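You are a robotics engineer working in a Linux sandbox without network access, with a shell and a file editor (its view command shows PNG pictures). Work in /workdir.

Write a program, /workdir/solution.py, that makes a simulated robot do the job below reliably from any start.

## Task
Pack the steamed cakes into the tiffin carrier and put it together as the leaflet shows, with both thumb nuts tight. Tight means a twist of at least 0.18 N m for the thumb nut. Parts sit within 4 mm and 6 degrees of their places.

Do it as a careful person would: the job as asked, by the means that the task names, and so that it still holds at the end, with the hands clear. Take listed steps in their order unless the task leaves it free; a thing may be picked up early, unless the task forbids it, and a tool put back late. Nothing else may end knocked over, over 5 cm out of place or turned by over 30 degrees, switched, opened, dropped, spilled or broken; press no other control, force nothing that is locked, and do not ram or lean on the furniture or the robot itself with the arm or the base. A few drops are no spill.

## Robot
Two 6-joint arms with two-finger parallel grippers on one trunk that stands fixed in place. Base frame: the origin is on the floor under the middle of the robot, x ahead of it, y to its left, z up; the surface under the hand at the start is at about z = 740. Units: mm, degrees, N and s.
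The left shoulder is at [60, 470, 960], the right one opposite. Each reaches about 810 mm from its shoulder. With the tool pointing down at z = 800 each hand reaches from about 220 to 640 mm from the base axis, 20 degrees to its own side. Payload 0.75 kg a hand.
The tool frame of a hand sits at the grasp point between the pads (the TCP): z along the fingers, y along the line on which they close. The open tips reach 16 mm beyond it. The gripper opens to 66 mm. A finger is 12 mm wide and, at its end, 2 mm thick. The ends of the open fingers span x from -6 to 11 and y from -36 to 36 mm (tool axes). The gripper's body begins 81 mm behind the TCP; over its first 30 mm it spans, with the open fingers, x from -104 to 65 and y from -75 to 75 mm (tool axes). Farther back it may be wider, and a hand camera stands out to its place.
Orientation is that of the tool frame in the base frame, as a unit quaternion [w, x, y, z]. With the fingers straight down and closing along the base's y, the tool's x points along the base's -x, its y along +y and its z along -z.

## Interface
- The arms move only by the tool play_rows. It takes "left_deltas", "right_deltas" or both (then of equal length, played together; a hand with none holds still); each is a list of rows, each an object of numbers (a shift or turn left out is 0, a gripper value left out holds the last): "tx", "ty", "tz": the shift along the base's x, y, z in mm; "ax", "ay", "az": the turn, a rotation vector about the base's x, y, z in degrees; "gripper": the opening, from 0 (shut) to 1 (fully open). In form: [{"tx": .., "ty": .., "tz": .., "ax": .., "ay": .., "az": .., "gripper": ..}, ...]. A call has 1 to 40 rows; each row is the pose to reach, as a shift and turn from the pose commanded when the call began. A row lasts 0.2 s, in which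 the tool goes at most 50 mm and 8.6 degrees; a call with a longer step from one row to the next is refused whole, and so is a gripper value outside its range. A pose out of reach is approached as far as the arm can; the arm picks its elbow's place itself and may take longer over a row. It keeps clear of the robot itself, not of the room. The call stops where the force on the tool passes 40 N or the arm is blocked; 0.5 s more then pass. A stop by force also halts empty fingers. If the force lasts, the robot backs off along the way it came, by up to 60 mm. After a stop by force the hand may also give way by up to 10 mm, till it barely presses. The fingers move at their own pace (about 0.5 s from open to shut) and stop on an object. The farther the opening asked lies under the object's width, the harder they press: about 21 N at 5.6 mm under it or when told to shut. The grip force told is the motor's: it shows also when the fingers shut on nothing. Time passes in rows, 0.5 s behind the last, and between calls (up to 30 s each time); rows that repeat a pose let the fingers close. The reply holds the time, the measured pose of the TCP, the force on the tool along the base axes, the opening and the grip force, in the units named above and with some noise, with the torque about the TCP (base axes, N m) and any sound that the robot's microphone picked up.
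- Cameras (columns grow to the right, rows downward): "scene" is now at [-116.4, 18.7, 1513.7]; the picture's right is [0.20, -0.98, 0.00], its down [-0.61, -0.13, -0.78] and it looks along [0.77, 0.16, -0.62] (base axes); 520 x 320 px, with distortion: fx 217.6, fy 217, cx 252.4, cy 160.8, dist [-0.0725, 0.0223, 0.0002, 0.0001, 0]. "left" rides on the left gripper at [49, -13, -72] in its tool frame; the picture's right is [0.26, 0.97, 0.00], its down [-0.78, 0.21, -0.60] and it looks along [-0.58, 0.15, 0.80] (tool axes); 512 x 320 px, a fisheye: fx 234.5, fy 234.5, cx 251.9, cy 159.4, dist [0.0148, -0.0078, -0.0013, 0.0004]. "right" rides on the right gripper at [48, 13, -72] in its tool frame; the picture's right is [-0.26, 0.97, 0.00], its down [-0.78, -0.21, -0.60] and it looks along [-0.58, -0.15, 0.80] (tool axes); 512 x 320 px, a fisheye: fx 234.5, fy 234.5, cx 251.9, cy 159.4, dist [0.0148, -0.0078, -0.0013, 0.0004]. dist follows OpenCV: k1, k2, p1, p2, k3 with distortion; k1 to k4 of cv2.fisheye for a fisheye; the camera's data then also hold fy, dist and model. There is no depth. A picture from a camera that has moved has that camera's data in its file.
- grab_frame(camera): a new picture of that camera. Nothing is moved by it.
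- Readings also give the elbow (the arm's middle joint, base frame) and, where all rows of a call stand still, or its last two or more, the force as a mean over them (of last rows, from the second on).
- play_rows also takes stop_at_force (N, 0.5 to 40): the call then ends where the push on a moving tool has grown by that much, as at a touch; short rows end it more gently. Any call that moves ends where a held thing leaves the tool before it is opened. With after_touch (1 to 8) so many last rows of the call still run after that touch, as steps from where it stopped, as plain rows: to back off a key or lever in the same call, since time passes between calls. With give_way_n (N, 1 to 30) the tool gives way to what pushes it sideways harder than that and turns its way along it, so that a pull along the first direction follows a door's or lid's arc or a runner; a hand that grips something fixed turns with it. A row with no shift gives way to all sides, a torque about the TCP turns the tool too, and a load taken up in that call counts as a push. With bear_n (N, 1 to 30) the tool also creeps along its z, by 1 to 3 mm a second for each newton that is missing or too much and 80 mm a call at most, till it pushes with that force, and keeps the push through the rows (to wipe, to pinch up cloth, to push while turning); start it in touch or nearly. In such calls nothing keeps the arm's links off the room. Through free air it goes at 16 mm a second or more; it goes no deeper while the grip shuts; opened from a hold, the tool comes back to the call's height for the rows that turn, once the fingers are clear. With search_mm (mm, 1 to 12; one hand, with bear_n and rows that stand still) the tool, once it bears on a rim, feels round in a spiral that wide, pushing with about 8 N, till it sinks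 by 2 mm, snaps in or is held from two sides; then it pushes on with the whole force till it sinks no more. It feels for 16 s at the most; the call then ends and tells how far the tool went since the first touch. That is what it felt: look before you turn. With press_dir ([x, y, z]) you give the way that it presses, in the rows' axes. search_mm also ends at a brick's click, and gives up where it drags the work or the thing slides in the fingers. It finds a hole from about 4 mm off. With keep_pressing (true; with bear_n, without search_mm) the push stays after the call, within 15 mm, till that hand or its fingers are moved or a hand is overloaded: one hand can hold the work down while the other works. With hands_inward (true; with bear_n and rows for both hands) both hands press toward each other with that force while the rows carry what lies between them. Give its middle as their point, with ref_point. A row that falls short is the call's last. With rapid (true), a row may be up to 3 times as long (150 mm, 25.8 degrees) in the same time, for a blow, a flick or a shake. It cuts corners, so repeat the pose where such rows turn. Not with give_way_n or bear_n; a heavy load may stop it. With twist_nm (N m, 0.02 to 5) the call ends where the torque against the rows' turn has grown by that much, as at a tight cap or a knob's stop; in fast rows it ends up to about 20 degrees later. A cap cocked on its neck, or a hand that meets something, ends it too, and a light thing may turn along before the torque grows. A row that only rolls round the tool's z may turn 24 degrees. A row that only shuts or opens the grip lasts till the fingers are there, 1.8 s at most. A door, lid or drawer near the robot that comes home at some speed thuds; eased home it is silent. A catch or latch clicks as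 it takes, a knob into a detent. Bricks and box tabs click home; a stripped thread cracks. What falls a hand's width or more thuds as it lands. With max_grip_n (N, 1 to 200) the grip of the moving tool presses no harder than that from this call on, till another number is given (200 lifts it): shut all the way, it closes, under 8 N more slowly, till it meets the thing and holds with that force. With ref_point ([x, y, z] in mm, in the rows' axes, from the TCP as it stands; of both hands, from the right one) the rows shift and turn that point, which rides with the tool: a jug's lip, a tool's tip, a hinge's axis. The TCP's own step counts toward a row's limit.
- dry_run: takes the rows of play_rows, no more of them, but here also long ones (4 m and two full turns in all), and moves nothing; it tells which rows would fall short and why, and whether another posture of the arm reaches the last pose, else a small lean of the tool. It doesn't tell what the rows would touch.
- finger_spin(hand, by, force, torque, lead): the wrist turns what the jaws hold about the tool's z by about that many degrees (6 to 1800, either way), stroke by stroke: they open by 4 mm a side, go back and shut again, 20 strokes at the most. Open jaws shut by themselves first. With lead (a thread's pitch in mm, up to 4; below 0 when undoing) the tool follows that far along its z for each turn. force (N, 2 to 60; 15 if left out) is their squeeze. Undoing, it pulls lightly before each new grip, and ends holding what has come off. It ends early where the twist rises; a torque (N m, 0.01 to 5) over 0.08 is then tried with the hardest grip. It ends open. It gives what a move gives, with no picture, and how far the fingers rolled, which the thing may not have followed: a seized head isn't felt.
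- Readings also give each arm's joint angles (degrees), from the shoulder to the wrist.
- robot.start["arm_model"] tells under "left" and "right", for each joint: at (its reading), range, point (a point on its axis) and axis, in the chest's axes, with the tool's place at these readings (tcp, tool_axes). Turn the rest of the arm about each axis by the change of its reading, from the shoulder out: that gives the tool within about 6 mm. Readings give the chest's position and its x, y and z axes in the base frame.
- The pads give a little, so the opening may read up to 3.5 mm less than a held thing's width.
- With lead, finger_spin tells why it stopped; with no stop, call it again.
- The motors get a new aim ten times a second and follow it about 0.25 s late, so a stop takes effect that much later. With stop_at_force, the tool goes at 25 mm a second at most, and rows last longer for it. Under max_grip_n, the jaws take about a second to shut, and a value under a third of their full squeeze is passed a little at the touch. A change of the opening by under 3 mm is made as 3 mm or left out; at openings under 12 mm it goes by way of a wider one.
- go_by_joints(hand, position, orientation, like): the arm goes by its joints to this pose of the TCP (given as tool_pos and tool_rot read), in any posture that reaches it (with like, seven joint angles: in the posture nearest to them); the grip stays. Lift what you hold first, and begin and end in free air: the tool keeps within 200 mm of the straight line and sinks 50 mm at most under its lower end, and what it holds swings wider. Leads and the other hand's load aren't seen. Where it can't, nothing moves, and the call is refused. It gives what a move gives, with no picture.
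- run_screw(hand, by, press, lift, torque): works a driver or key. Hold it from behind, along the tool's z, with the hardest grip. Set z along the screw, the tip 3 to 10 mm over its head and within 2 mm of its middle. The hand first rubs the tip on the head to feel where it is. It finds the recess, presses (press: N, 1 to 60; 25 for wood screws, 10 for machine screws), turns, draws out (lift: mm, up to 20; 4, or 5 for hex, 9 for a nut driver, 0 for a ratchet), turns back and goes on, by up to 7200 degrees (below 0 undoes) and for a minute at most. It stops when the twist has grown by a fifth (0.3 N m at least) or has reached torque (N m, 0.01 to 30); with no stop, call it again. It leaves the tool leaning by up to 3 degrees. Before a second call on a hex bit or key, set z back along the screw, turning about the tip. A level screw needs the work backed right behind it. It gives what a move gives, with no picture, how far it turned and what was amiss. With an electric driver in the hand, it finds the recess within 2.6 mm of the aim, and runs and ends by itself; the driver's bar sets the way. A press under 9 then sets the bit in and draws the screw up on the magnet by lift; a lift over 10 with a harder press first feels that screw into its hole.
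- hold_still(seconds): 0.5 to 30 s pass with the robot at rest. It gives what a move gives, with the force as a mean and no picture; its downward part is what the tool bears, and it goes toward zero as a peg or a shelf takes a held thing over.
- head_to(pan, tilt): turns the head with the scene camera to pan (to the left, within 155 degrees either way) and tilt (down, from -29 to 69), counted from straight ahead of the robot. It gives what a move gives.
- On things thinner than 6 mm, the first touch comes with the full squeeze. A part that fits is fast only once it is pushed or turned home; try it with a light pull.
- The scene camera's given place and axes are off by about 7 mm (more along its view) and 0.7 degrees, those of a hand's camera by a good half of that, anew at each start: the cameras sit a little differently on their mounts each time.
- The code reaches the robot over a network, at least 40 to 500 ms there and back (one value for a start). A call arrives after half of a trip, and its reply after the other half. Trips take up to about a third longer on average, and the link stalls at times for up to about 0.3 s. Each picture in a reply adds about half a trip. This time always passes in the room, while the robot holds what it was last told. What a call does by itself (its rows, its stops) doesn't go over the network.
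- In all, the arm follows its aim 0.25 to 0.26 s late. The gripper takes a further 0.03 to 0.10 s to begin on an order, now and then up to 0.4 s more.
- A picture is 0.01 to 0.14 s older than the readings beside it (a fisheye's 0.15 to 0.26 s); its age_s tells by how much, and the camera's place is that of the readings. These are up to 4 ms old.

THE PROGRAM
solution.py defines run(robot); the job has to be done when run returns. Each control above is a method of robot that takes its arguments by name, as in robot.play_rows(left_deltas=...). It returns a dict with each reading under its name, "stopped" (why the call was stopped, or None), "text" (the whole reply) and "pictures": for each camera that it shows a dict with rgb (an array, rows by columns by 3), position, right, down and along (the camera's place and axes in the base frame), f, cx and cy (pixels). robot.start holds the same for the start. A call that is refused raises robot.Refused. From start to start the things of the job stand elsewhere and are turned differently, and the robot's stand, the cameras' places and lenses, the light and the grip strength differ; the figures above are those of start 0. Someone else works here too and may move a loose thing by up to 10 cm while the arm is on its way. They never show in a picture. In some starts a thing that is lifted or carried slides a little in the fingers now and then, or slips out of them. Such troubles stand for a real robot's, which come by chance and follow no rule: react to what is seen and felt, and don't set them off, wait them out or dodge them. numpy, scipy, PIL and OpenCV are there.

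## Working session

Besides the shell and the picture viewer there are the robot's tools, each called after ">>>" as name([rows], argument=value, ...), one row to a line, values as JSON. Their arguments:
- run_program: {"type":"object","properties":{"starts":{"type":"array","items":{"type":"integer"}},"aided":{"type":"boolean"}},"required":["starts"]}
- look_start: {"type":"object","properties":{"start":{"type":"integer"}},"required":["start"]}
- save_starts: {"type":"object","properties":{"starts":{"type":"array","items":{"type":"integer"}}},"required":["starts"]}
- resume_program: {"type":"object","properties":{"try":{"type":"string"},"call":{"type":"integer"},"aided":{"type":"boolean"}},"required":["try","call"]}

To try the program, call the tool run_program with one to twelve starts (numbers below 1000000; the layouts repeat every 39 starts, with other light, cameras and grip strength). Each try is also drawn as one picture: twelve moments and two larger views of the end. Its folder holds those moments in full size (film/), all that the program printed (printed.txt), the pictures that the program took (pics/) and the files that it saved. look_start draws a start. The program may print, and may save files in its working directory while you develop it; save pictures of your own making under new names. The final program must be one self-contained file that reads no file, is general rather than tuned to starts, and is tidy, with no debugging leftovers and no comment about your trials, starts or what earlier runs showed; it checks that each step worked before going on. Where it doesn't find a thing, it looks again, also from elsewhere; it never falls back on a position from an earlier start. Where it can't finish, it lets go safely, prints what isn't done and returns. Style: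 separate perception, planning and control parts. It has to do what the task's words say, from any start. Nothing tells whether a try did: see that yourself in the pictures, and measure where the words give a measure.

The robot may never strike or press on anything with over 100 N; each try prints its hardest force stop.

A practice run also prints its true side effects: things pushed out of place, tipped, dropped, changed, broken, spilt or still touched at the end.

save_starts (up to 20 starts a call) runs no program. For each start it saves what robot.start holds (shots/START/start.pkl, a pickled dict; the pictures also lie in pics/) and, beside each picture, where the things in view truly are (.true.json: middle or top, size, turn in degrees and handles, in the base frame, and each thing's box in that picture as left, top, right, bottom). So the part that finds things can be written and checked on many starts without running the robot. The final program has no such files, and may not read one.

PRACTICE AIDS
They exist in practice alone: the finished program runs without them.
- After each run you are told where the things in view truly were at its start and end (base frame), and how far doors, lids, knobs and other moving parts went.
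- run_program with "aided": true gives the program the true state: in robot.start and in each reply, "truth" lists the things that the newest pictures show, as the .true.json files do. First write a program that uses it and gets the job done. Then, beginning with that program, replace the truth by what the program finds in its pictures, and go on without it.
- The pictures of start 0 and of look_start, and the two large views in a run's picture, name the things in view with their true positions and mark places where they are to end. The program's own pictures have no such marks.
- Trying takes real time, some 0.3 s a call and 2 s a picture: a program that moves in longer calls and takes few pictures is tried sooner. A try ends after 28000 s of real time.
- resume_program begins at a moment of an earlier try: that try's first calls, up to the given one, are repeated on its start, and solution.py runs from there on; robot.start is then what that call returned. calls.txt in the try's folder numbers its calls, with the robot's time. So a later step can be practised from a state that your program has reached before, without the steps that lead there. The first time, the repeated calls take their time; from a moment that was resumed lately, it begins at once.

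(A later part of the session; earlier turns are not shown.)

>>> run_program(starts=[1018,1019,1020,1021,1022,1023,1024,1025,1026,1027,1028,1029], aided=false)

```text
start 1018: the program ran to its end; ended at 1270 s after 658 calls; force stops 0; side effects: none; picture: runs/033_start1018/film.png
truly, at the start (base frame, mm): tiffin frame middle [551.0, 286.0, 842.0], turned -89.0 degrees; green tiffin pan middle [572.0, 504.0, 774.0], turned -89.0 degrees; green steamed cake middle [398.0, 678.0, 768.0], turned 135.0 degrees; green steamed cake middle [501.0, -80.0, 768.0], turned -89.0 degrees; yellow tiffin pan middle [579.0, 68.0, 774.0], turned -89.0 degrees; brown steamed cake middle [605.0, 724.0, 763.0], turned -115.0 degrees; brown steamed cake middle [567.0, -78.0, 768.0], turned -167.0 degrees; pink tiffin pan middle [414.0, 502.0, 774.0], turned -89.0 degrees; pink steamed cake middle [530.0, 659.0, 768.0], turned 125.0 degrees; pink steamed cake middle [416.0, -81.0, 768.0], turned -89.0 degrees; tiffin cover middle [421.0, 66.0, 760.0], turned -89.0 degrees; carrying handle middle [396.0, 299.0, 778.0], turned 90.0 degrees; thumb nut middle [350.0, 295.0, 756.0], turned 50.0 degrees; thumb nut middle [347.0, 220.0, 756.0], turned -139.0 degrees; black work board middle [496.0, 285.0, 744.0], turned -89.0 degrees; leaflet middle [836.0, 313.0, 873.0], turned -104.0 degrees
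truly, at the end (base frame, mm): tiffin frame middle [536.0, 312.0, 842.0], turned -90.0 degrees; green tiffin pan middle [535.0, 313.0, 790.0], turned -90.0 degrees; yellow tiffin pan middle [534.0, 311.0, 840.0], turned -90.0 degrees; pink tiffin pan middle [535.0, 311.0, 890.0], turned 90.0 degrees; tiffin cover middle [535.0, 313.0, 926.0], turned 90.0 degrees; carrying handle middle [535.0, 311.0, 948.0], turned -91.0 degrees; thumb nut middle [536.0, 388.0, 930.0], turned -152.0 degrees; thumb nut middle [535.0, 236.0, 930.0], turned -175.0 degrees; black work board middle [496.0, 285.0, 744.0], turned -89.0 degrees; prayer mat middle [520.0, -295.0, 742.0], its own corners [[342.0, -177.0, 741.0], [342.0, -416.0, 741.0], [699.0, -418.0, 741.0], [699.0, -171.0, 741.0]], 100% lying open
The carrier is packed and put together, and both thumb nuts are tight.

start 1019: the program ran to its end; ended at 1545 s after 789 calls; force stops 0; side effects: none; picture: runs/033_start1019/film.png
truly, at the start (base frame, mm): tiffin frame middle [584.0, 175.0, 842.0], turned -88.0 degrees; green tiffin pan middle [575.0, 403.0, 774.0], turned -90.0 degrees; green steamed cake middle [394.0, 593.0, 768.0], turned -35.0 degrees; green steamed cake middle [476.0, -180.0, 768.0], turned -3.0 degrees; yellow tiffin pan middle [575.0, -33.0, 774.0], turned -90.0 degrees; brown steamed cake middle [595.0, 570.0, 768.0], turned -176.0 degrees; brown steamed cake middle [597.0, -228.0, 768.0], turned -145.0 degrees; pink tiffin pan middle [376.0, 393.0, 774.0], turned 20.0 degrees; pink steamed cake middle [486.0, 620.0, 764.0], turned -59.0 degrees; pink steamed cake middle [410.0, -180.0, 768.0], turned -90.0 degrees; tiffin cover middle [399.0, -51.0, 760.0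], turned 168.0 degrees; carrying handle middle [437.0, 185.0, 778.0], turned -90.0 degrees; thumb nut middle [326.0, 209.0, 751.0], turned -136.0 degrees; thumb nut middle [380.0, 147.0, 756.0], turned -90.0 degrees; black work board middle [495.0, 185.0, 744.0], turned -90.0 degrees; prayer mat middle [520.0, -395.0, 742.0], its own corners [[342.0, -277.0, 741.0], [342.0, -516.0, 741.0], [699.0, -518.0, 741.0], [699.0, -271.0, 741.0]], 100% lying open
truly, at the end (base frame, mm): tiffin frame middle [554.0, 360.0, 842.0], turned -91.0 degrees; green tiffin pan middle [555.0, 361.0, 790.0], turned -90.0 degrees; yellow tiffin pan middle [555.0, 360.0, 840.0], turned -91.0 degrees; pink tiffin pan middle [555.0, 359.0, 890.0], turned -91.0 degrees; tiffin cover middle [555.0, 360.0, 926.0], turned -91.0 degrees; carrying handle middle [554.0, 361.0, 948.0], turned -91.0 degrees; thumb nut middle [555.0, 436.0, 930.0], turned -91.0 degrees; thumb nut middle [553.0, 284.0, 930.0], turned -64.0 degrees; prayer mat middle [520.0, -395.0, 742.0], its own corners [[342.0, -277.0, 741.0], [342.0, -516.0, 741.0], [699.0, -518.0, 741.0], [699.0, -271.0, 741.0]], 100% lying open; black work board middle [495.0, 185.0, 744.0], turned -90.0 degrees
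Trying again: the brown cake is not where it was.
Trying again: the nut does not go down the rods.
The carrier is packed and put together, and both thumb nuts are tight.

start 1020: the program ran to its end; ended at 1630 s after 741 calls; force stops 0; side effects: none; picture: runs/033_start1020/film.png
truly, at the start (base frame, mm): tiffin frame middle [601.0, 200.0, 842.0], turned -90.0 degrees; green tiffin pan middle [628.0, 418.0, 774.0], turned -90.0 degrees; green steamed cake middle [433.0, 572.0, 768.0], turned 180.0 degrees; green steamed cake middle [544.0, -164.0, 768.0], turned -90.0 degrees; yellow tiffin pan middle [625.0, -18.0, 774.0], turned -90.0 degrees; brown steamed cake middle [557.0, 548.0, 768.0], turned 127.0 degrees; brown steamed cake middle [629.0, -165.0, 768.0], turned -90.0 degrees; pink tiffin pan middle [470.0, 419.0, 774.0], turned -90.0 degrees; pink steamed cake middle [645.0, 590.0, 768.0], turned -97.0 degrees; pink steamed cake middle [366.0, -149.0, 763.0], turned -159.0 degrees; tiffin cover middle [467.0, -17.0, 760.0], turned -90.0 degrees; carrying handle middle [488.0, 201.0, 778.0], turned -90.0 degrees; thumb nut middle [416.0, 263.0, 756.0], turned 134.0 degrees; thumb nut middle [422.0, 115.0, 756.0], turned 180.0 degrees; black work board middle [546.0, 201.0, 744.0], turned -90.0 degrees
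truly, at the end (base frame, mm): tiffin frame middle [511.0, 223.0, 842.0], turned -120.0 degrees; green tiffin pan middle [510.0, 223.0, 790.0], turned -120.0 degrees; yellow tiffin pan middle [511.0, 222.0, 840.0], turned 61.0 degrees; pink tiffin pan middle [511.0, 222.0, 890.0], turned 60.0 degrees; tiffin cover middle [511.0, 223.0, 926.0], turned -120.0 degrees; carrying handle middle [511.0, 224.0, 948.0], turned -120.0 degrees; thumb nut middle [548.0, 289.0, 930.0], turned -160.0 degrees; thumb nut middle [473.0, 157.0, 930.0], turned 12.0 degrees; prayer mat middle [570.0, -395.0, 742.0], its own corners [[392.0, -277.0, 741.0], [392.0, -516.0, 741.0], [749.0, -518.0, 741.0], [749.0, -271.0, 741.0]], 100% lying open; black work board middle [547.0, 201.0, 744.0], turned -90.0 degrees
The carrier is packed and put together, and both thumb nuts are tight.

start 1021: the program ran to its end; ended at 1387 s after 706 calls; force stops 0; side effects: none; picture: runs/033_start1021/film.png
truly, at the start (base frame, mm): tiffin frame middle [500.0, 185.0, 842.0], turned -90.0 degrees; green tiffin pan middle [525.0, 403.0, 774.0], turned -90.0 degrees; green steamed cake middle [376.0, 583.0, 768.0], turned 99.0 degrees; green steamed cake middle [460.0, -195.0, 768.0], turned 5.0 degrees; yellow tiffin pan middle [525.0, -33.0, 774.0], turned -90.0 degrees; brown steamed cake middle [506.0, 620.0, 764.0], turned -73.0 degrees; brown steamed cake middle [557.0, -169.0, 768.0], turned 27.0 degrees; pink tiffin pan middle [338.0, 438.0, 774.0], turned -107.0 degrees; pink steamed cake middle [575.0, 558.0, 768.0], turned -113.0 degrees; pink steamed cake middle [378.0, -169.0, 768.0], turned -55.0 degrees; tiffin cover middle [367.0, -33.0, 760.0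], turned -90.0 degrees; carrying handle middle [387.0, 185.0, 778.0], turned -90.0 degrees; thumb nut middle [288.0, 278.0, 756.0], turned 120.0 degrees; thumb nut middle [328.0, 125.0, 756.0], turned -1.0 degrees; prayer mat middle [470.0, -395.0, 742.0], its own corners [[292.0, -277.0, 741.0], [292.0, -516.0, 741.0], [649.0, -518.0, 741.0], [649.0, -271.0, 741.0]], 100% lying open; black work board middle [445.0, 185.0, 744.0], turned -90.0 degrees
truly, at the end (base frame, mm): tiffin frame middle [491.0, 251.0, 842.0], turned -96.0 degrees; green tiffin pan middle [492.0, 252.0, 790.0], turned -96.0 degrees; yellow tiffin pan middle [491.0, 251.0, 840.0], turned -97.0 degrees; pink tiffin pan middle [491.0, 251.0, 890.0], turned 83.0 degrees; tiffin cover middle [491.0, 251.0, 926.0], turned -97.0 degrees; carrying handle middle [491.0, 251.0, 948.0], turned 83.0 degrees; thumb nut middle [499.0, 327.0, 930.0], turned 89.0 degrees; thumb nut middle [483.0, 175.0, 931.0], turned -51.0 degrees; prayer mat middle [470.0, -395.0, 742.0], its own corners [[292.0, -277.0, 741.0], [292.0, -516.0, 741.0], [649.0, -518.0, 741.0], [649.0, -271.0, 741.0]], 100% lying open; black work board middle [445.0, 185.0, 744.0], turned -90.0 degrees
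The carrier is packed and put together, and both thumb nuts are tight.

start 1022: the program ran to its end; ended at 1540 s after 795 calls; force stops 0; side effects: none; picture: runs/033_start1022/film.png
truly, at the start (base frame, mm): tiffin frame middle [600.0, 85.0, 842.0], turned -90.0 degrees; green tiffin pan middle [612.0, 279.0, 774.0], turned 90.0 degrees; green steamed cake middle [424.0, 436.0, 768.0], turned 3.0 degrees; green steamed cake middle [541.0, -333.0, 768.0], turned -105.0 degrees; yellow tiffin pan middle [625.0, -133.0, 774.0], turned -90.0 degrees; brown steamed cake middle [416.0, 524.0, 763.0], turned 177.0 degrees; brown steamed cake middle [645.0, -265.0, 768.0], turned -34.0 degrees; pink tiffin pan middle [467.0, 303.0, 774.0], turned -90.0 degrees; pink steamed cake middle [609.0, 480.0, 768.0], turned 38.0 degrees; pink steamed cake middle [395.0, -287.0, 768.0], turned -14.0 degrees; tiffin cover middle [411.0, -125.0, 760.0], turned 62.0 degrees; carrying handle middle [487.0, 85.0, 778.0], turned -90.0 degrees; thumb nut middle [435.0, 95.0, 756.0], turned 166.0 degrees; thumb nut middle [405.0, 50.0, 756.0], turned 92.0 degrees; black work board middle [545.0, 85.0, 744.0], turned -90.0 degrees; prayer mat middle [570.0, -495.0, 742.0], its own corners [[392.0, -377.0, 741.0], [392.0, -616.0, 741.0], [749.0, -618.0, 741.0], [749.0, -371.0, 741.0]], 100% lying open
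truly, at the end (base frame, mm): tiffin frame middle [569.0, 399.0, 842.0], turned -89.0 degrees; green tiffin pan middle [569.0, 399.0, 790.0], turned 90.0 degrees; yellow tiffin pan middle [569.0, 398.0, 840.0], turned -89.0 degrees; pink tiffin pan middle [569.0, 400.0, 890.0], turned 91.0 degrees; tiffin cover middle [569.0, 398.0, 926.0], turned 91.0 degrees; carrying handle middle [569.0, 398.0, 948.0], turned -90.0 degrees; thumb nut middle [567.0, 475.0, 930.0], turned 97.0 degrees; thumb nut middle [570.0, 323.0, 930.0], turned -165.0 degrees; prayer mat middle [570.0, -495.0, 742.0], its own corners [[392.0, -377.0, 741.0], [392.0, -616.0, 741.0], [749.0, -618.0, 741.0], [749.0, -371.0, 741.0]], 100% lying open
Trying again: the left arm was stopped: stopped in row 6 (left hand): the held thing left the tool; the commanded pose is now the measured one.
Trying again: the left arm was stopped: stopped in row 4 (left hand): the held thing left the tool; the commanded pose is now the measured one.
The carrier is packed and put together, and both thumb nuts are tight.

start 1023: the program ran to its end; ended at 1373 s after 722 calls; force stops 0; side effects: none; picture: runs/033_start1023/film.png
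truly, at the start (base frame, mm): tiffin frame middle [600.0, 185.0, 842.0], turned -90.0 degrees; green tiffin pan middle [648.0, 425.0, 774.0], turned 98.0 degrees; green steamed cake middle [460.0, 635.0, 760.0], turned 35.0 degrees; green steamed cake middle [545.0, -180.0, 768.0], turned -90.0 degrees; yellow tiffin pan middle [625.0, -33.0, 774.0], turned -90.0 degrees; brown steamed cake middle [561.0, 572.0, 768.0], turned 135.0 degrees; brown steamed cake middle [610.0, -190.0, 768.0], turned -31.0 degrees; pink tiffin pan middle [427.0, 385.0, 774.0], turned 90.0 degrees; pink steamed cake middle [642.0, 572.0, 768.0], turned -173.0 degrees; pink steamed cake middle [483.0, -191.0, 768.0], turned 95.0 degrees; tiffin cover middle [467.0, -33.0, 760.0], turned -90.0 degrees; carrying handle middle [487.0, 185.0, 778.0], turned -90.0 degrees; thumb nut middle [531.0, 313.0, 756.0], turned -115.0 degrees; thumb nut middle [400.0, 144.0, 756.0], turned -117.0 degrees; black work board middle [545.0, 185.0, 744.0], turned -90.0 degrees
truly, at the end (base frame, mm): tiffin frame middle [567.0, 407.0, 842.0], turned -95.0 degrees; green tiffin pan middle [567.0, 407.0, 790.0], turned 86.0 degrees; yellow tiffin pan middle [567.0, 406.0, 840.0], turned -95.0 degrees; pink tiffin pan middle [567.0, 407.0, 890.0], turned 84.0 degrees; tiffin cover middle [567.0, 406.0, 926.0], turned -95.0 degrees; carrying handle middle [567.0, 406.0, 948.0], turned -95.0 degrees; thumb nut middle [574.0, 483.0, 930.0], turned -94.0 degrees; thumb nut middle [561.0, 331.0, 930.0], turned -37.0 degrees; prayer mat middle [570.0, -395.0, 742.0], its own corners [[392.0, -277.0, 741.0], [392.0, -516.0, 741.0], [749.0, -519.0, 741.0], [749.0, -271.0, 741.0]], 100% lying open
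The carrier is packed and put together, and both thumb nuts are tight.

start 1024: the program ran to its end; ended at 1353 s after 661 calls; force stops 0; side effects: none; picture: runs/033_start1024/film.png
truly, at the start (base frame, mm): tiffin frame middle [504.0, 140.0, 842.0], turned -90.0 degrees; green tiffin pan middle [536.0, 342.0, 774.0], turned -91.0 degrees; green steamed cake middle [328.0, 539.0, 768.0], turned 54.0 degrees; green steamed cake middle [451.0, -225.0, 768.0], turned -90.0 degrees; yellow tiffin pan middle [553.0, -83.0, 774.0], turned 92.0 degrees; brown steamed cake middle [487.0, 533.0, 768.0], turned -139.0 degrees; brown steamed cake middle [547.0, -251.0, 768.0], turned 148.0 degrees; pink tiffin pan middle [370.0, 358.0, 774.0], turned -90.0 degrees; pink steamed cake middle [570.0, 482.0, 768.0], turned 175.0 degrees; pink steamed cake middle [366.0, -226.0, 768.0], turned -90.0 degrees; tiffin cover middle [370.0, -114.0, 760.0], turned -4.0 degrees; carrying handle middle [388.0, 168.0, 778.0], turned 96.0 degrees; thumb nut middle [309.0, 212.0, 756.0], turned 132.0 degrees; thumb nut middle [401.0, 25.0, 756.0], turned 103.0 degrees; black work board middle [450.0, 140.0, 744.0], turned -90.0 degrees
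truly, at the end (base frame, mm): tiffin frame middle [528.0, 291.0, 842.0], turned -93.0 degrees; green tiffin pan middle [528.0, 291.0, 790.0], turned -93.0 degrees; yellow tiffin pan middle [528.0, 290.0, 840.0], turned 86.0 degrees; pink tiffin pan middle [529.0, 290.0, 890.0], turned -94.0 degrees; tiffin cover middle [529.0, 291.0, 926.0], turned 86.0 degrees; carrying handle middle [528.0, 291.0, 948.0], turned -94.0 degrees; thumb nut middle [533.0, 367.0, 930.0], turned -146.0 degrees; thumb nut middle [524.0, 215.0, 931.0], turned 23.0 degrees; prayer mat middle [470.0, -445.0, 742.0], its own corners [[292.0, -327.0, 741.0], [292.0, -566.0, 741.0], [649.0, -569.0, 741.0], [649.0, -321.0, 741.0]], 100% lying open; black work board middle [450.0, 140.0, 744.0], turned -90.0 degrees
The carrier is packed and put together, and both thumb nuts are tight.

start 1025: the program ran to its end; ended at 1353 s after 654 calls; force stops 0; side effects: none; picture: runs/033_start1025/film.png
truly, at the start (base frame, mm): tiffin frame middle [599.0, 287.0, 842.0], turned -91.0 degrees; green tiffin pan middle [627.0, 505.0, 774.0], turned -91.0 degrees; green steamed cake middle [460.0, 695.0, 768.0], turned -28.0 degrees; green steamed cake middle [539.0, -77.0, 768.0], turned -91.0 degrees; yellow tiffin pan middle [621.0, 69.0, 774.0], turned -91.0 degrees; brown steamed cake middle [549.0, 653.0, 768.0], turned -91.0 degrees; brown steamed cake middle [653.0, -107.0, 768.0], turned 175.0 degrees; pink tiffin pan middle [408.0, 533.0, 774.0], turned -124.0 degrees; pink steamed cake middle [638.0, 725.0, 763.0], turned 1.0 degrees; pink steamed cake middle [419.0, -68.0, 768.0], turned 164.0 degrees; tiffin cover middle [439.0, 103.0, 760.0], turned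 178.0 degrees; carrying handle middle [486.0, 289.0, 778.0], turned -91.0 degrees; thumb nut middle [410.0, 347.0, 756.0], turned -8.0 degrees; thumb nut middle [427.0, 208.0, 756.0], turned -15.0 degrees; black work board middle [544.0, 288.0, 744.0], turned -91.0 degrees; prayer mat middle [570.0, -295.0, 742.0], its own corners [[392.0, -177.0, 741.0], [392.0, -416.0, 741.0], [749.0, -418.0, 741.0], [749.0, -171.0, 741.0]], 100% lying open
truly, at the end (base frame, mm): tiffin frame middle [583.0, 454.0, 842.0], turned -92.0 degrees; green tiffin pan middle [583.0, 455.0, 790.0], turned -91.0 degrees; yellow tiffin pan middle [584.0, 455.0, 840.0], turned -91.0 degrees; pink tiffin pan middle [584.0, 454.0, 890.0], turned -92.0 degrees; tiffin cover middle [582.0, 455.0, 926.0], turned 88.0 degrees; carrying handle middle [584.0, 453.0, 948.0], turned 88.0 degrees; thumb nut middle [585.0, 530.0, 930.0], turned 174.0 degrees; thumb nut middle [581.0, 379.0, 930.0], turned -67.0 degrees; black work board middle [544.0, 288.0, 744.0], turned -91.0 degrees; prayer mat middle [570.0, -295.0, 742.0], its own corners [[392.0, -177.0, 741.0], [392.0, -416.0, 741.0], [749.0, -418.0, 741.0], [749.0, -171.0, 741.0]], 100% lying open
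The carrier is packed and put together, and both thumb nuts are tight.

start 1026: the program ran to its end; ended at 1412 s after 681 calls; force stops 0; side effects: none; picture: runs/033_start1026/film.png
truly, at the start (base frame, mm): tiffin frame middle [554.0, 232.0, 842.0], turned -90.0 degrees; green tiffin pan middle [580.0, 450.0, 774.0], turned -90.0 degrees; green steamed cake middle [374.0, 622.0, 768.0], turned -28.0 degrees; green steamed cake middle [490.0, -160.0, 768.0], turned 114.0 degrees; yellow tiffin pan middle [578.0, 14.0, 774.0], turned -90.0 degrees; brown steamed cake middle [527.0, 644.0, 768.0], turned 64.0 degrees; brown steamed cake middle [564.0, -133.0, 768.0], turned -62.0 degrees; pink tiffin pan middle [378.0, 462.0, 774.0], turned 58.0 degrees; pink steamed cake middle [579.0, 573.0, 768.0], turned -174.0 degrees; pink steamed cake middle [338.0, -131.0, 768.0], turned -177.0 degrees; tiffin cover middle [382.0, 25.0, 760.0], turned -99.0 degrees; carrying handle middle [441.0, 232.0, 778.0], turned -90.0 degrees; thumb nut middle [348.0, 308.0, 756.0], turned -123.0 degrees; thumb nut middle [384.0, 194.0, 756.0], turned -90.0 degrees; black work board middle [499.0, 232.0, 744.0], turned -90.0 degrees; prayer mat middle [520.0, -345.0, 742.0], its own corners [[342.0, -227.0, 741.0], [342.0, -466.0, 741.0], [699.0, -468.0, 741.0], [699.0, -221.0, 741.0]], 100% lying open
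truly, at the end (base frame, mm): tiffin frame middle [553.0, 362.0, 842.0], turned -91.0 degrees; green tiffin pan middle [553.0, 363.0, 790.0], turned -91.0 degrees; yellow tiffin pan middle [554.0, 362.0, 840.0], turned -91.0 degrees; pink tiffin pan middle [553.0, 363.0, 890.0], turned -92.0 degrees; tiffin cover middle [554.0, 362.0, 926.0], turned 89.0 degrees; carrying handle middle [553.0, 361.0, 948.0], turned -92.0 degrees; thumb nut middle [555.0, 438.0, 930.0], turned -119.0 degrees; thumb nut middle [551.0, 286.0, 930.0], turned 97.0 degrees; prayer mat middle [520.0, -345.0, 742.0], its own corners [[342.0, -227.0, 741.0], [342.0, -466.0, 741.0], [699.0, -468.0, 741.0], [699.0, -221.0, 741.0]], 100% lying open; black work board middle [499.0, 232.0, 744.0], turned -90.0 degrees
The carrier is packed and put together, and both thumb nuts are tight.

start 1027: the program ran to its end; ended at 1649 s after 797 calls; force stops 0; side effects: none; picture: runs/033_start1027/film.png
truly, at the start (base frame, mm): tiffin frame middle [500.0, 135.0, 842.0], turned -90.0 degrees; green tiffin pan middle [525.0, 353.0, 774.0], turned -90.0 degrees; green steamed cake middle [312.0, 513.0, 768.0], turned 122.0 degrees; green steamed cake middle [445.0, -230.0, 768.0], turned -90.0 degrees; yellow tiffin pan middle [525.0, -83.0, 774.0], turned -90.0 degrees; brown steamed cake middle [531.0, 545.0, 768.0], turned 76.0 degrees; brown steamed cake middle [550.0, -221.0, 768.0], turned 81.0 degrees; pink tiffin pan middle [356.0, 369.0, 774.0], turned -84.0 degrees; pink steamed cake middle [396.0, 588.0, 760.0], turned 1.0 degrees; pink steamed cake middle [348.0, -240.0, 768.0], turned 84.0 degrees; tiffin cover middle [367.0, -83.0, 760.0], turned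 -90.0 degrees; carrying handle middle [387.0, 135.0, 778.0], turned -90.0 degrees; thumb nut middle [311.0, 199.0, 756.0], turned 89.0 degrees; thumb nut middle [307.0, 88.0, 756.0], turned 109.0 degrees; black work board middle [445.0, 135.0, 744.0], turned -90.0 degrees; prayer mat middle [470.0, -445.0, 742.0], its own corners [[292.0, -327.0, 741.0], [292.0, -566.0, 741.0], [649.0, -569.0, 741.0], [649.0, -321.0, 741.0]], 100% lying open
truly, at the end (base frame, mm): tiffin frame middle [491.0, 285.0, 842.0], turned -106.0 degrees; green tiffin pan middle [492.0, 286.0, 790.0], turned -106.0 degrees; yellow tiffin pan middle [491.0, 285.0, 840.0], turned -106.0 degrees; pink tiffin pan middle [490.0, 284.0, 890.0], turned -107.0 degrees; tiffin cover middle [490.0, 285.0, 926.0], turned -107.0 degrees; carrying handle middle [490.0, 285.0, 948.0], turned -107.0 degrees; thumb nut middle [512.0, 358.0, 930.0], turned -23.0 degrees; thumb nut middle [469.0, 212.0, 931.0], turned -51.0 degrees; prayer mat middle [470.0, -445.0, 742.0], its own corners [[292.0, -327.0, 741.0], [292.0, -566.0, 741.0], [649.0, -569.0, 741.0], [649.0, -321.0, 741.0]], 100% lying open
Trying again: the pink cake is not where it was.
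The carrier is packed and put together, and both thumb nuts are tight.

start 1028: the program ran to its end; ended at 1188 s after 636 calls; force stops 0; side effects: none; picture: runs/033_start1028/film.png
truly, at the start (base frame, mm): tiffin frame middle [500.0, 285.0, 842.0], turned -90.0 degrees; green tiffin pan middle [525.0, 503.0, 774.0], turned -90.0 degrees; green steamed cake middle [437.0, 718.0, 764.0], turned 109.0 degrees; green steamed cake middle [429.0, -130.0, 768.0], turned 22.0 degrees; yellow tiffin pan middle [525.0, 67.0, 774.0], turned -90.0 degrees; brown steamed cake middle [466.0, 630.0, 768.0], turned 176.0 degrees; brown steamed cake middle [554.0, -115.0, 768.0], turned -143.0 degrees; pink tiffin pan middle [367.0, 503.0, 774.0], turned -90.0 degrees; pink steamed cake middle [544.0, 688.0, 768.0], turned -64.0 degrees; pink steamed cake middle [360.0, -80.0, 768.0], turned -90.0 degrees; tiffin cover middle [367.0, 67.0, 760.0], turned -90.0 degrees; carrying handle middle [387.0, 285.0, 778.0], turned -90.0 degrees; thumb nut middle [288.0, 370.0, 756.0], turned -135.0 degrees; thumb nut middle [311.0, 219.0, 756.0], turned 51.0 degrees; black work board middle [445.0, 285.0, 744.0], turned -90.0 degrees; leaflet middle [743.0, 376.0, 873.0], turned -89.0 degrees
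truly, at the end (base frame, mm): tiffin frame middle [498.0, 287.0, 842.0], turned -89.0 degrees; green tiffin pan middle [498.0, 287.0, 790.0], turned -89.0 degrees; yellow tiffin pan middle [497.0, 286.0, 840.0], turned -89.0 degrees; pink tiffin pan middle [498.0, 286.0, 890.0], turned 91.0 degrees; tiffin cover middle [497.0, 287.0, 926.0], turned 91.0 degrees; carrying handle middle [498.0, 286.0, 948.0], turned 90.0 degrees; thumb nut middle [496.0, 363.0, 930.0], turned 45.0 degrees; thumb nut middle [499.0, 211.0, 930.0], turned 18.0 degrees; prayer mat middle [470.0, -295.0, 742.0], its own corners [[292.0, -177.0, 741.0], [292.0, -416.0, 741.0], [649.0, -418.0, 741.0], [649.0, -171.0, 741.0]], 100% lying open; black work board middle [445.0, 285.0, 744.0], turned -90.0 degrees
The carrier is packed and put together, and both thumb nuts are tight.

start 1029: the program ran to its end; ended at 1352 s after 657 calls; force stops 0; side effects: none; picture: runs/033_start1029/film.png
truly, at the start (base frame, mm): tiffin frame middle [500.0, 185.0, 842.0], turned -90.0 degrees; green tiffin pan middle [555.0, 426.0, 774.0], turned 84.0 degrees; green steamed cake middle [318.0, 621.0, 764.0], turned 63.0 degrees; green steamed cake middle [458.0, -233.0, 768.0], turned -115.0 degrees; yellow tiffin pan middle [525.0, -33.0, 774.0], turned -90.0 degrees; brown steamed cake middle [543.0, 592.0, 768.0], turned 78.0 degrees; brown steamed cake middle [441.0, -157.0, 768.0], turned -168.0 degrees; pink tiffin pan middle [346.0, 402.0, 774.0], turned -160.0 degrees; pink steamed cake middle [478.0, 624.0, 763.0], turned -81.0 degrees; pink steamed cake middle [300.0, -166.0, 768.0], turned 113.0 degrees; tiffin cover middle [323.0, -15.0, 760.0], turned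 86.0 degrees; carrying handle middle [387.0, 185.0, 778.0], turned -90.0 degrees; thumb nut middle [603.0, 113.0, 756.0], turned -159.0 degrees; thumb nut middle [330.0, 147.0, 756.0], turned -90.0 degrees; black work board middle [445.0, 185.0, 744.0], turned -90.0 degrees; prayer mat middle [470.0, -395.0, 742.0], its own corners [[292.0, -277.0, 741.0], [292.0, -516.0, 741.0], [649.0, -519.0, 741.0], [649.0, -271.0, 741.0]], 100% lying open
truly, at the end (base frame, mm): tiffin frame middle [477.0, 240.0, 842.0], turned -102.0 degrees; green tiffin pan middle [479.0, 240.0, 790.0], turned 78.0 degrees; yellow tiffin pan middle [478.0, 240.0, 840.0], turned -102.0 degrees; pink tiffin pan middle [478.0, 240.0, 891.0], turned 78.0 degrees; tiffin cover middle [478.0, 240.0, 927.0], turned 78.0 degrees; carrying handle middle [478.0, 240.0, 949.0], turned 78.0 degrees; thumb nut middle [568.0, 162.0, 756.0], turned 170.0 degrees; thumb nut middle [493.0, 314.0, 930.0], turned -110.0 degrees; prayer mat middle [470.0, -395.0, 742.0], its own corners [[292.0, -277.0, 741.0], [292.0, -516.0, 741.0], [649.0, -519.0, 741.0], [649.0, -271.0, 741.0]], 100% lying open; black work board middle [445.0, 185.0, 744.0], turned -90.0 degrees
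Trying again: the fingers missed the nut.
Trying again: no hand can move the nut.
Trying again: the nut is not on its rod.
Trying again: no hand can move the nut.
Stopped: no hand can move the nut. Not done: screw a thumb nut on; tighten the thumb nuts.
```

```bash
cd /workdir; ls; ls runs | tail -20; ls runs/033_start1029 runs/033_start1029/film; ls runs/033_start1029/pics | wc -l; cat runs/033_start1029/printed.txt; wc -l src/*.py solution.py
```

```text
__pycache__
dev
old
pics
runs
shots
solution.py
src
start0
v
031_start254
031_start257
031_start260
031_start265
031_start269
031_start270
031_start272
032_start270
033_start1018
033_start1019
033_start1020
033_start1021
033_start1022
033_start1023
033_start1024
033_start1025
033_start1026
033_start1027
033_start1028
033_start1029
runs/033_start1029:
calls.txt
film
film.png
pics
printed.txt
solution.py

runs/033_start1029/film:
00_0s.png
01_45s.png
02_86s.png
03_126s.png
04_195s.png
05_291s.png
06_420s.png
07_592s.png
08_837s.png
09_985s.png
10_1162s.png
11_1352s.png
400
Trying again: the fingers missed the nut.
Trying again: no hand can move the nut.
Trying again: the nut is not on its rod.
Trying again: no hand can move the nut.
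Stopped: no hand can move the nut. Not done: screw a thumb nut on; tighten the thumb nuts.
   171 src/a_geom.py
   121 src/b_solids.py
    90 src/c_shapes.py
   223 src/d_view.py
   240 src/e_belief.py
   387 src/f_scene.py
   480 src/g_plan.py
   162 src/h_control.py
   567 src/i_skills.py
  2441 solution.py
  4882 total
```

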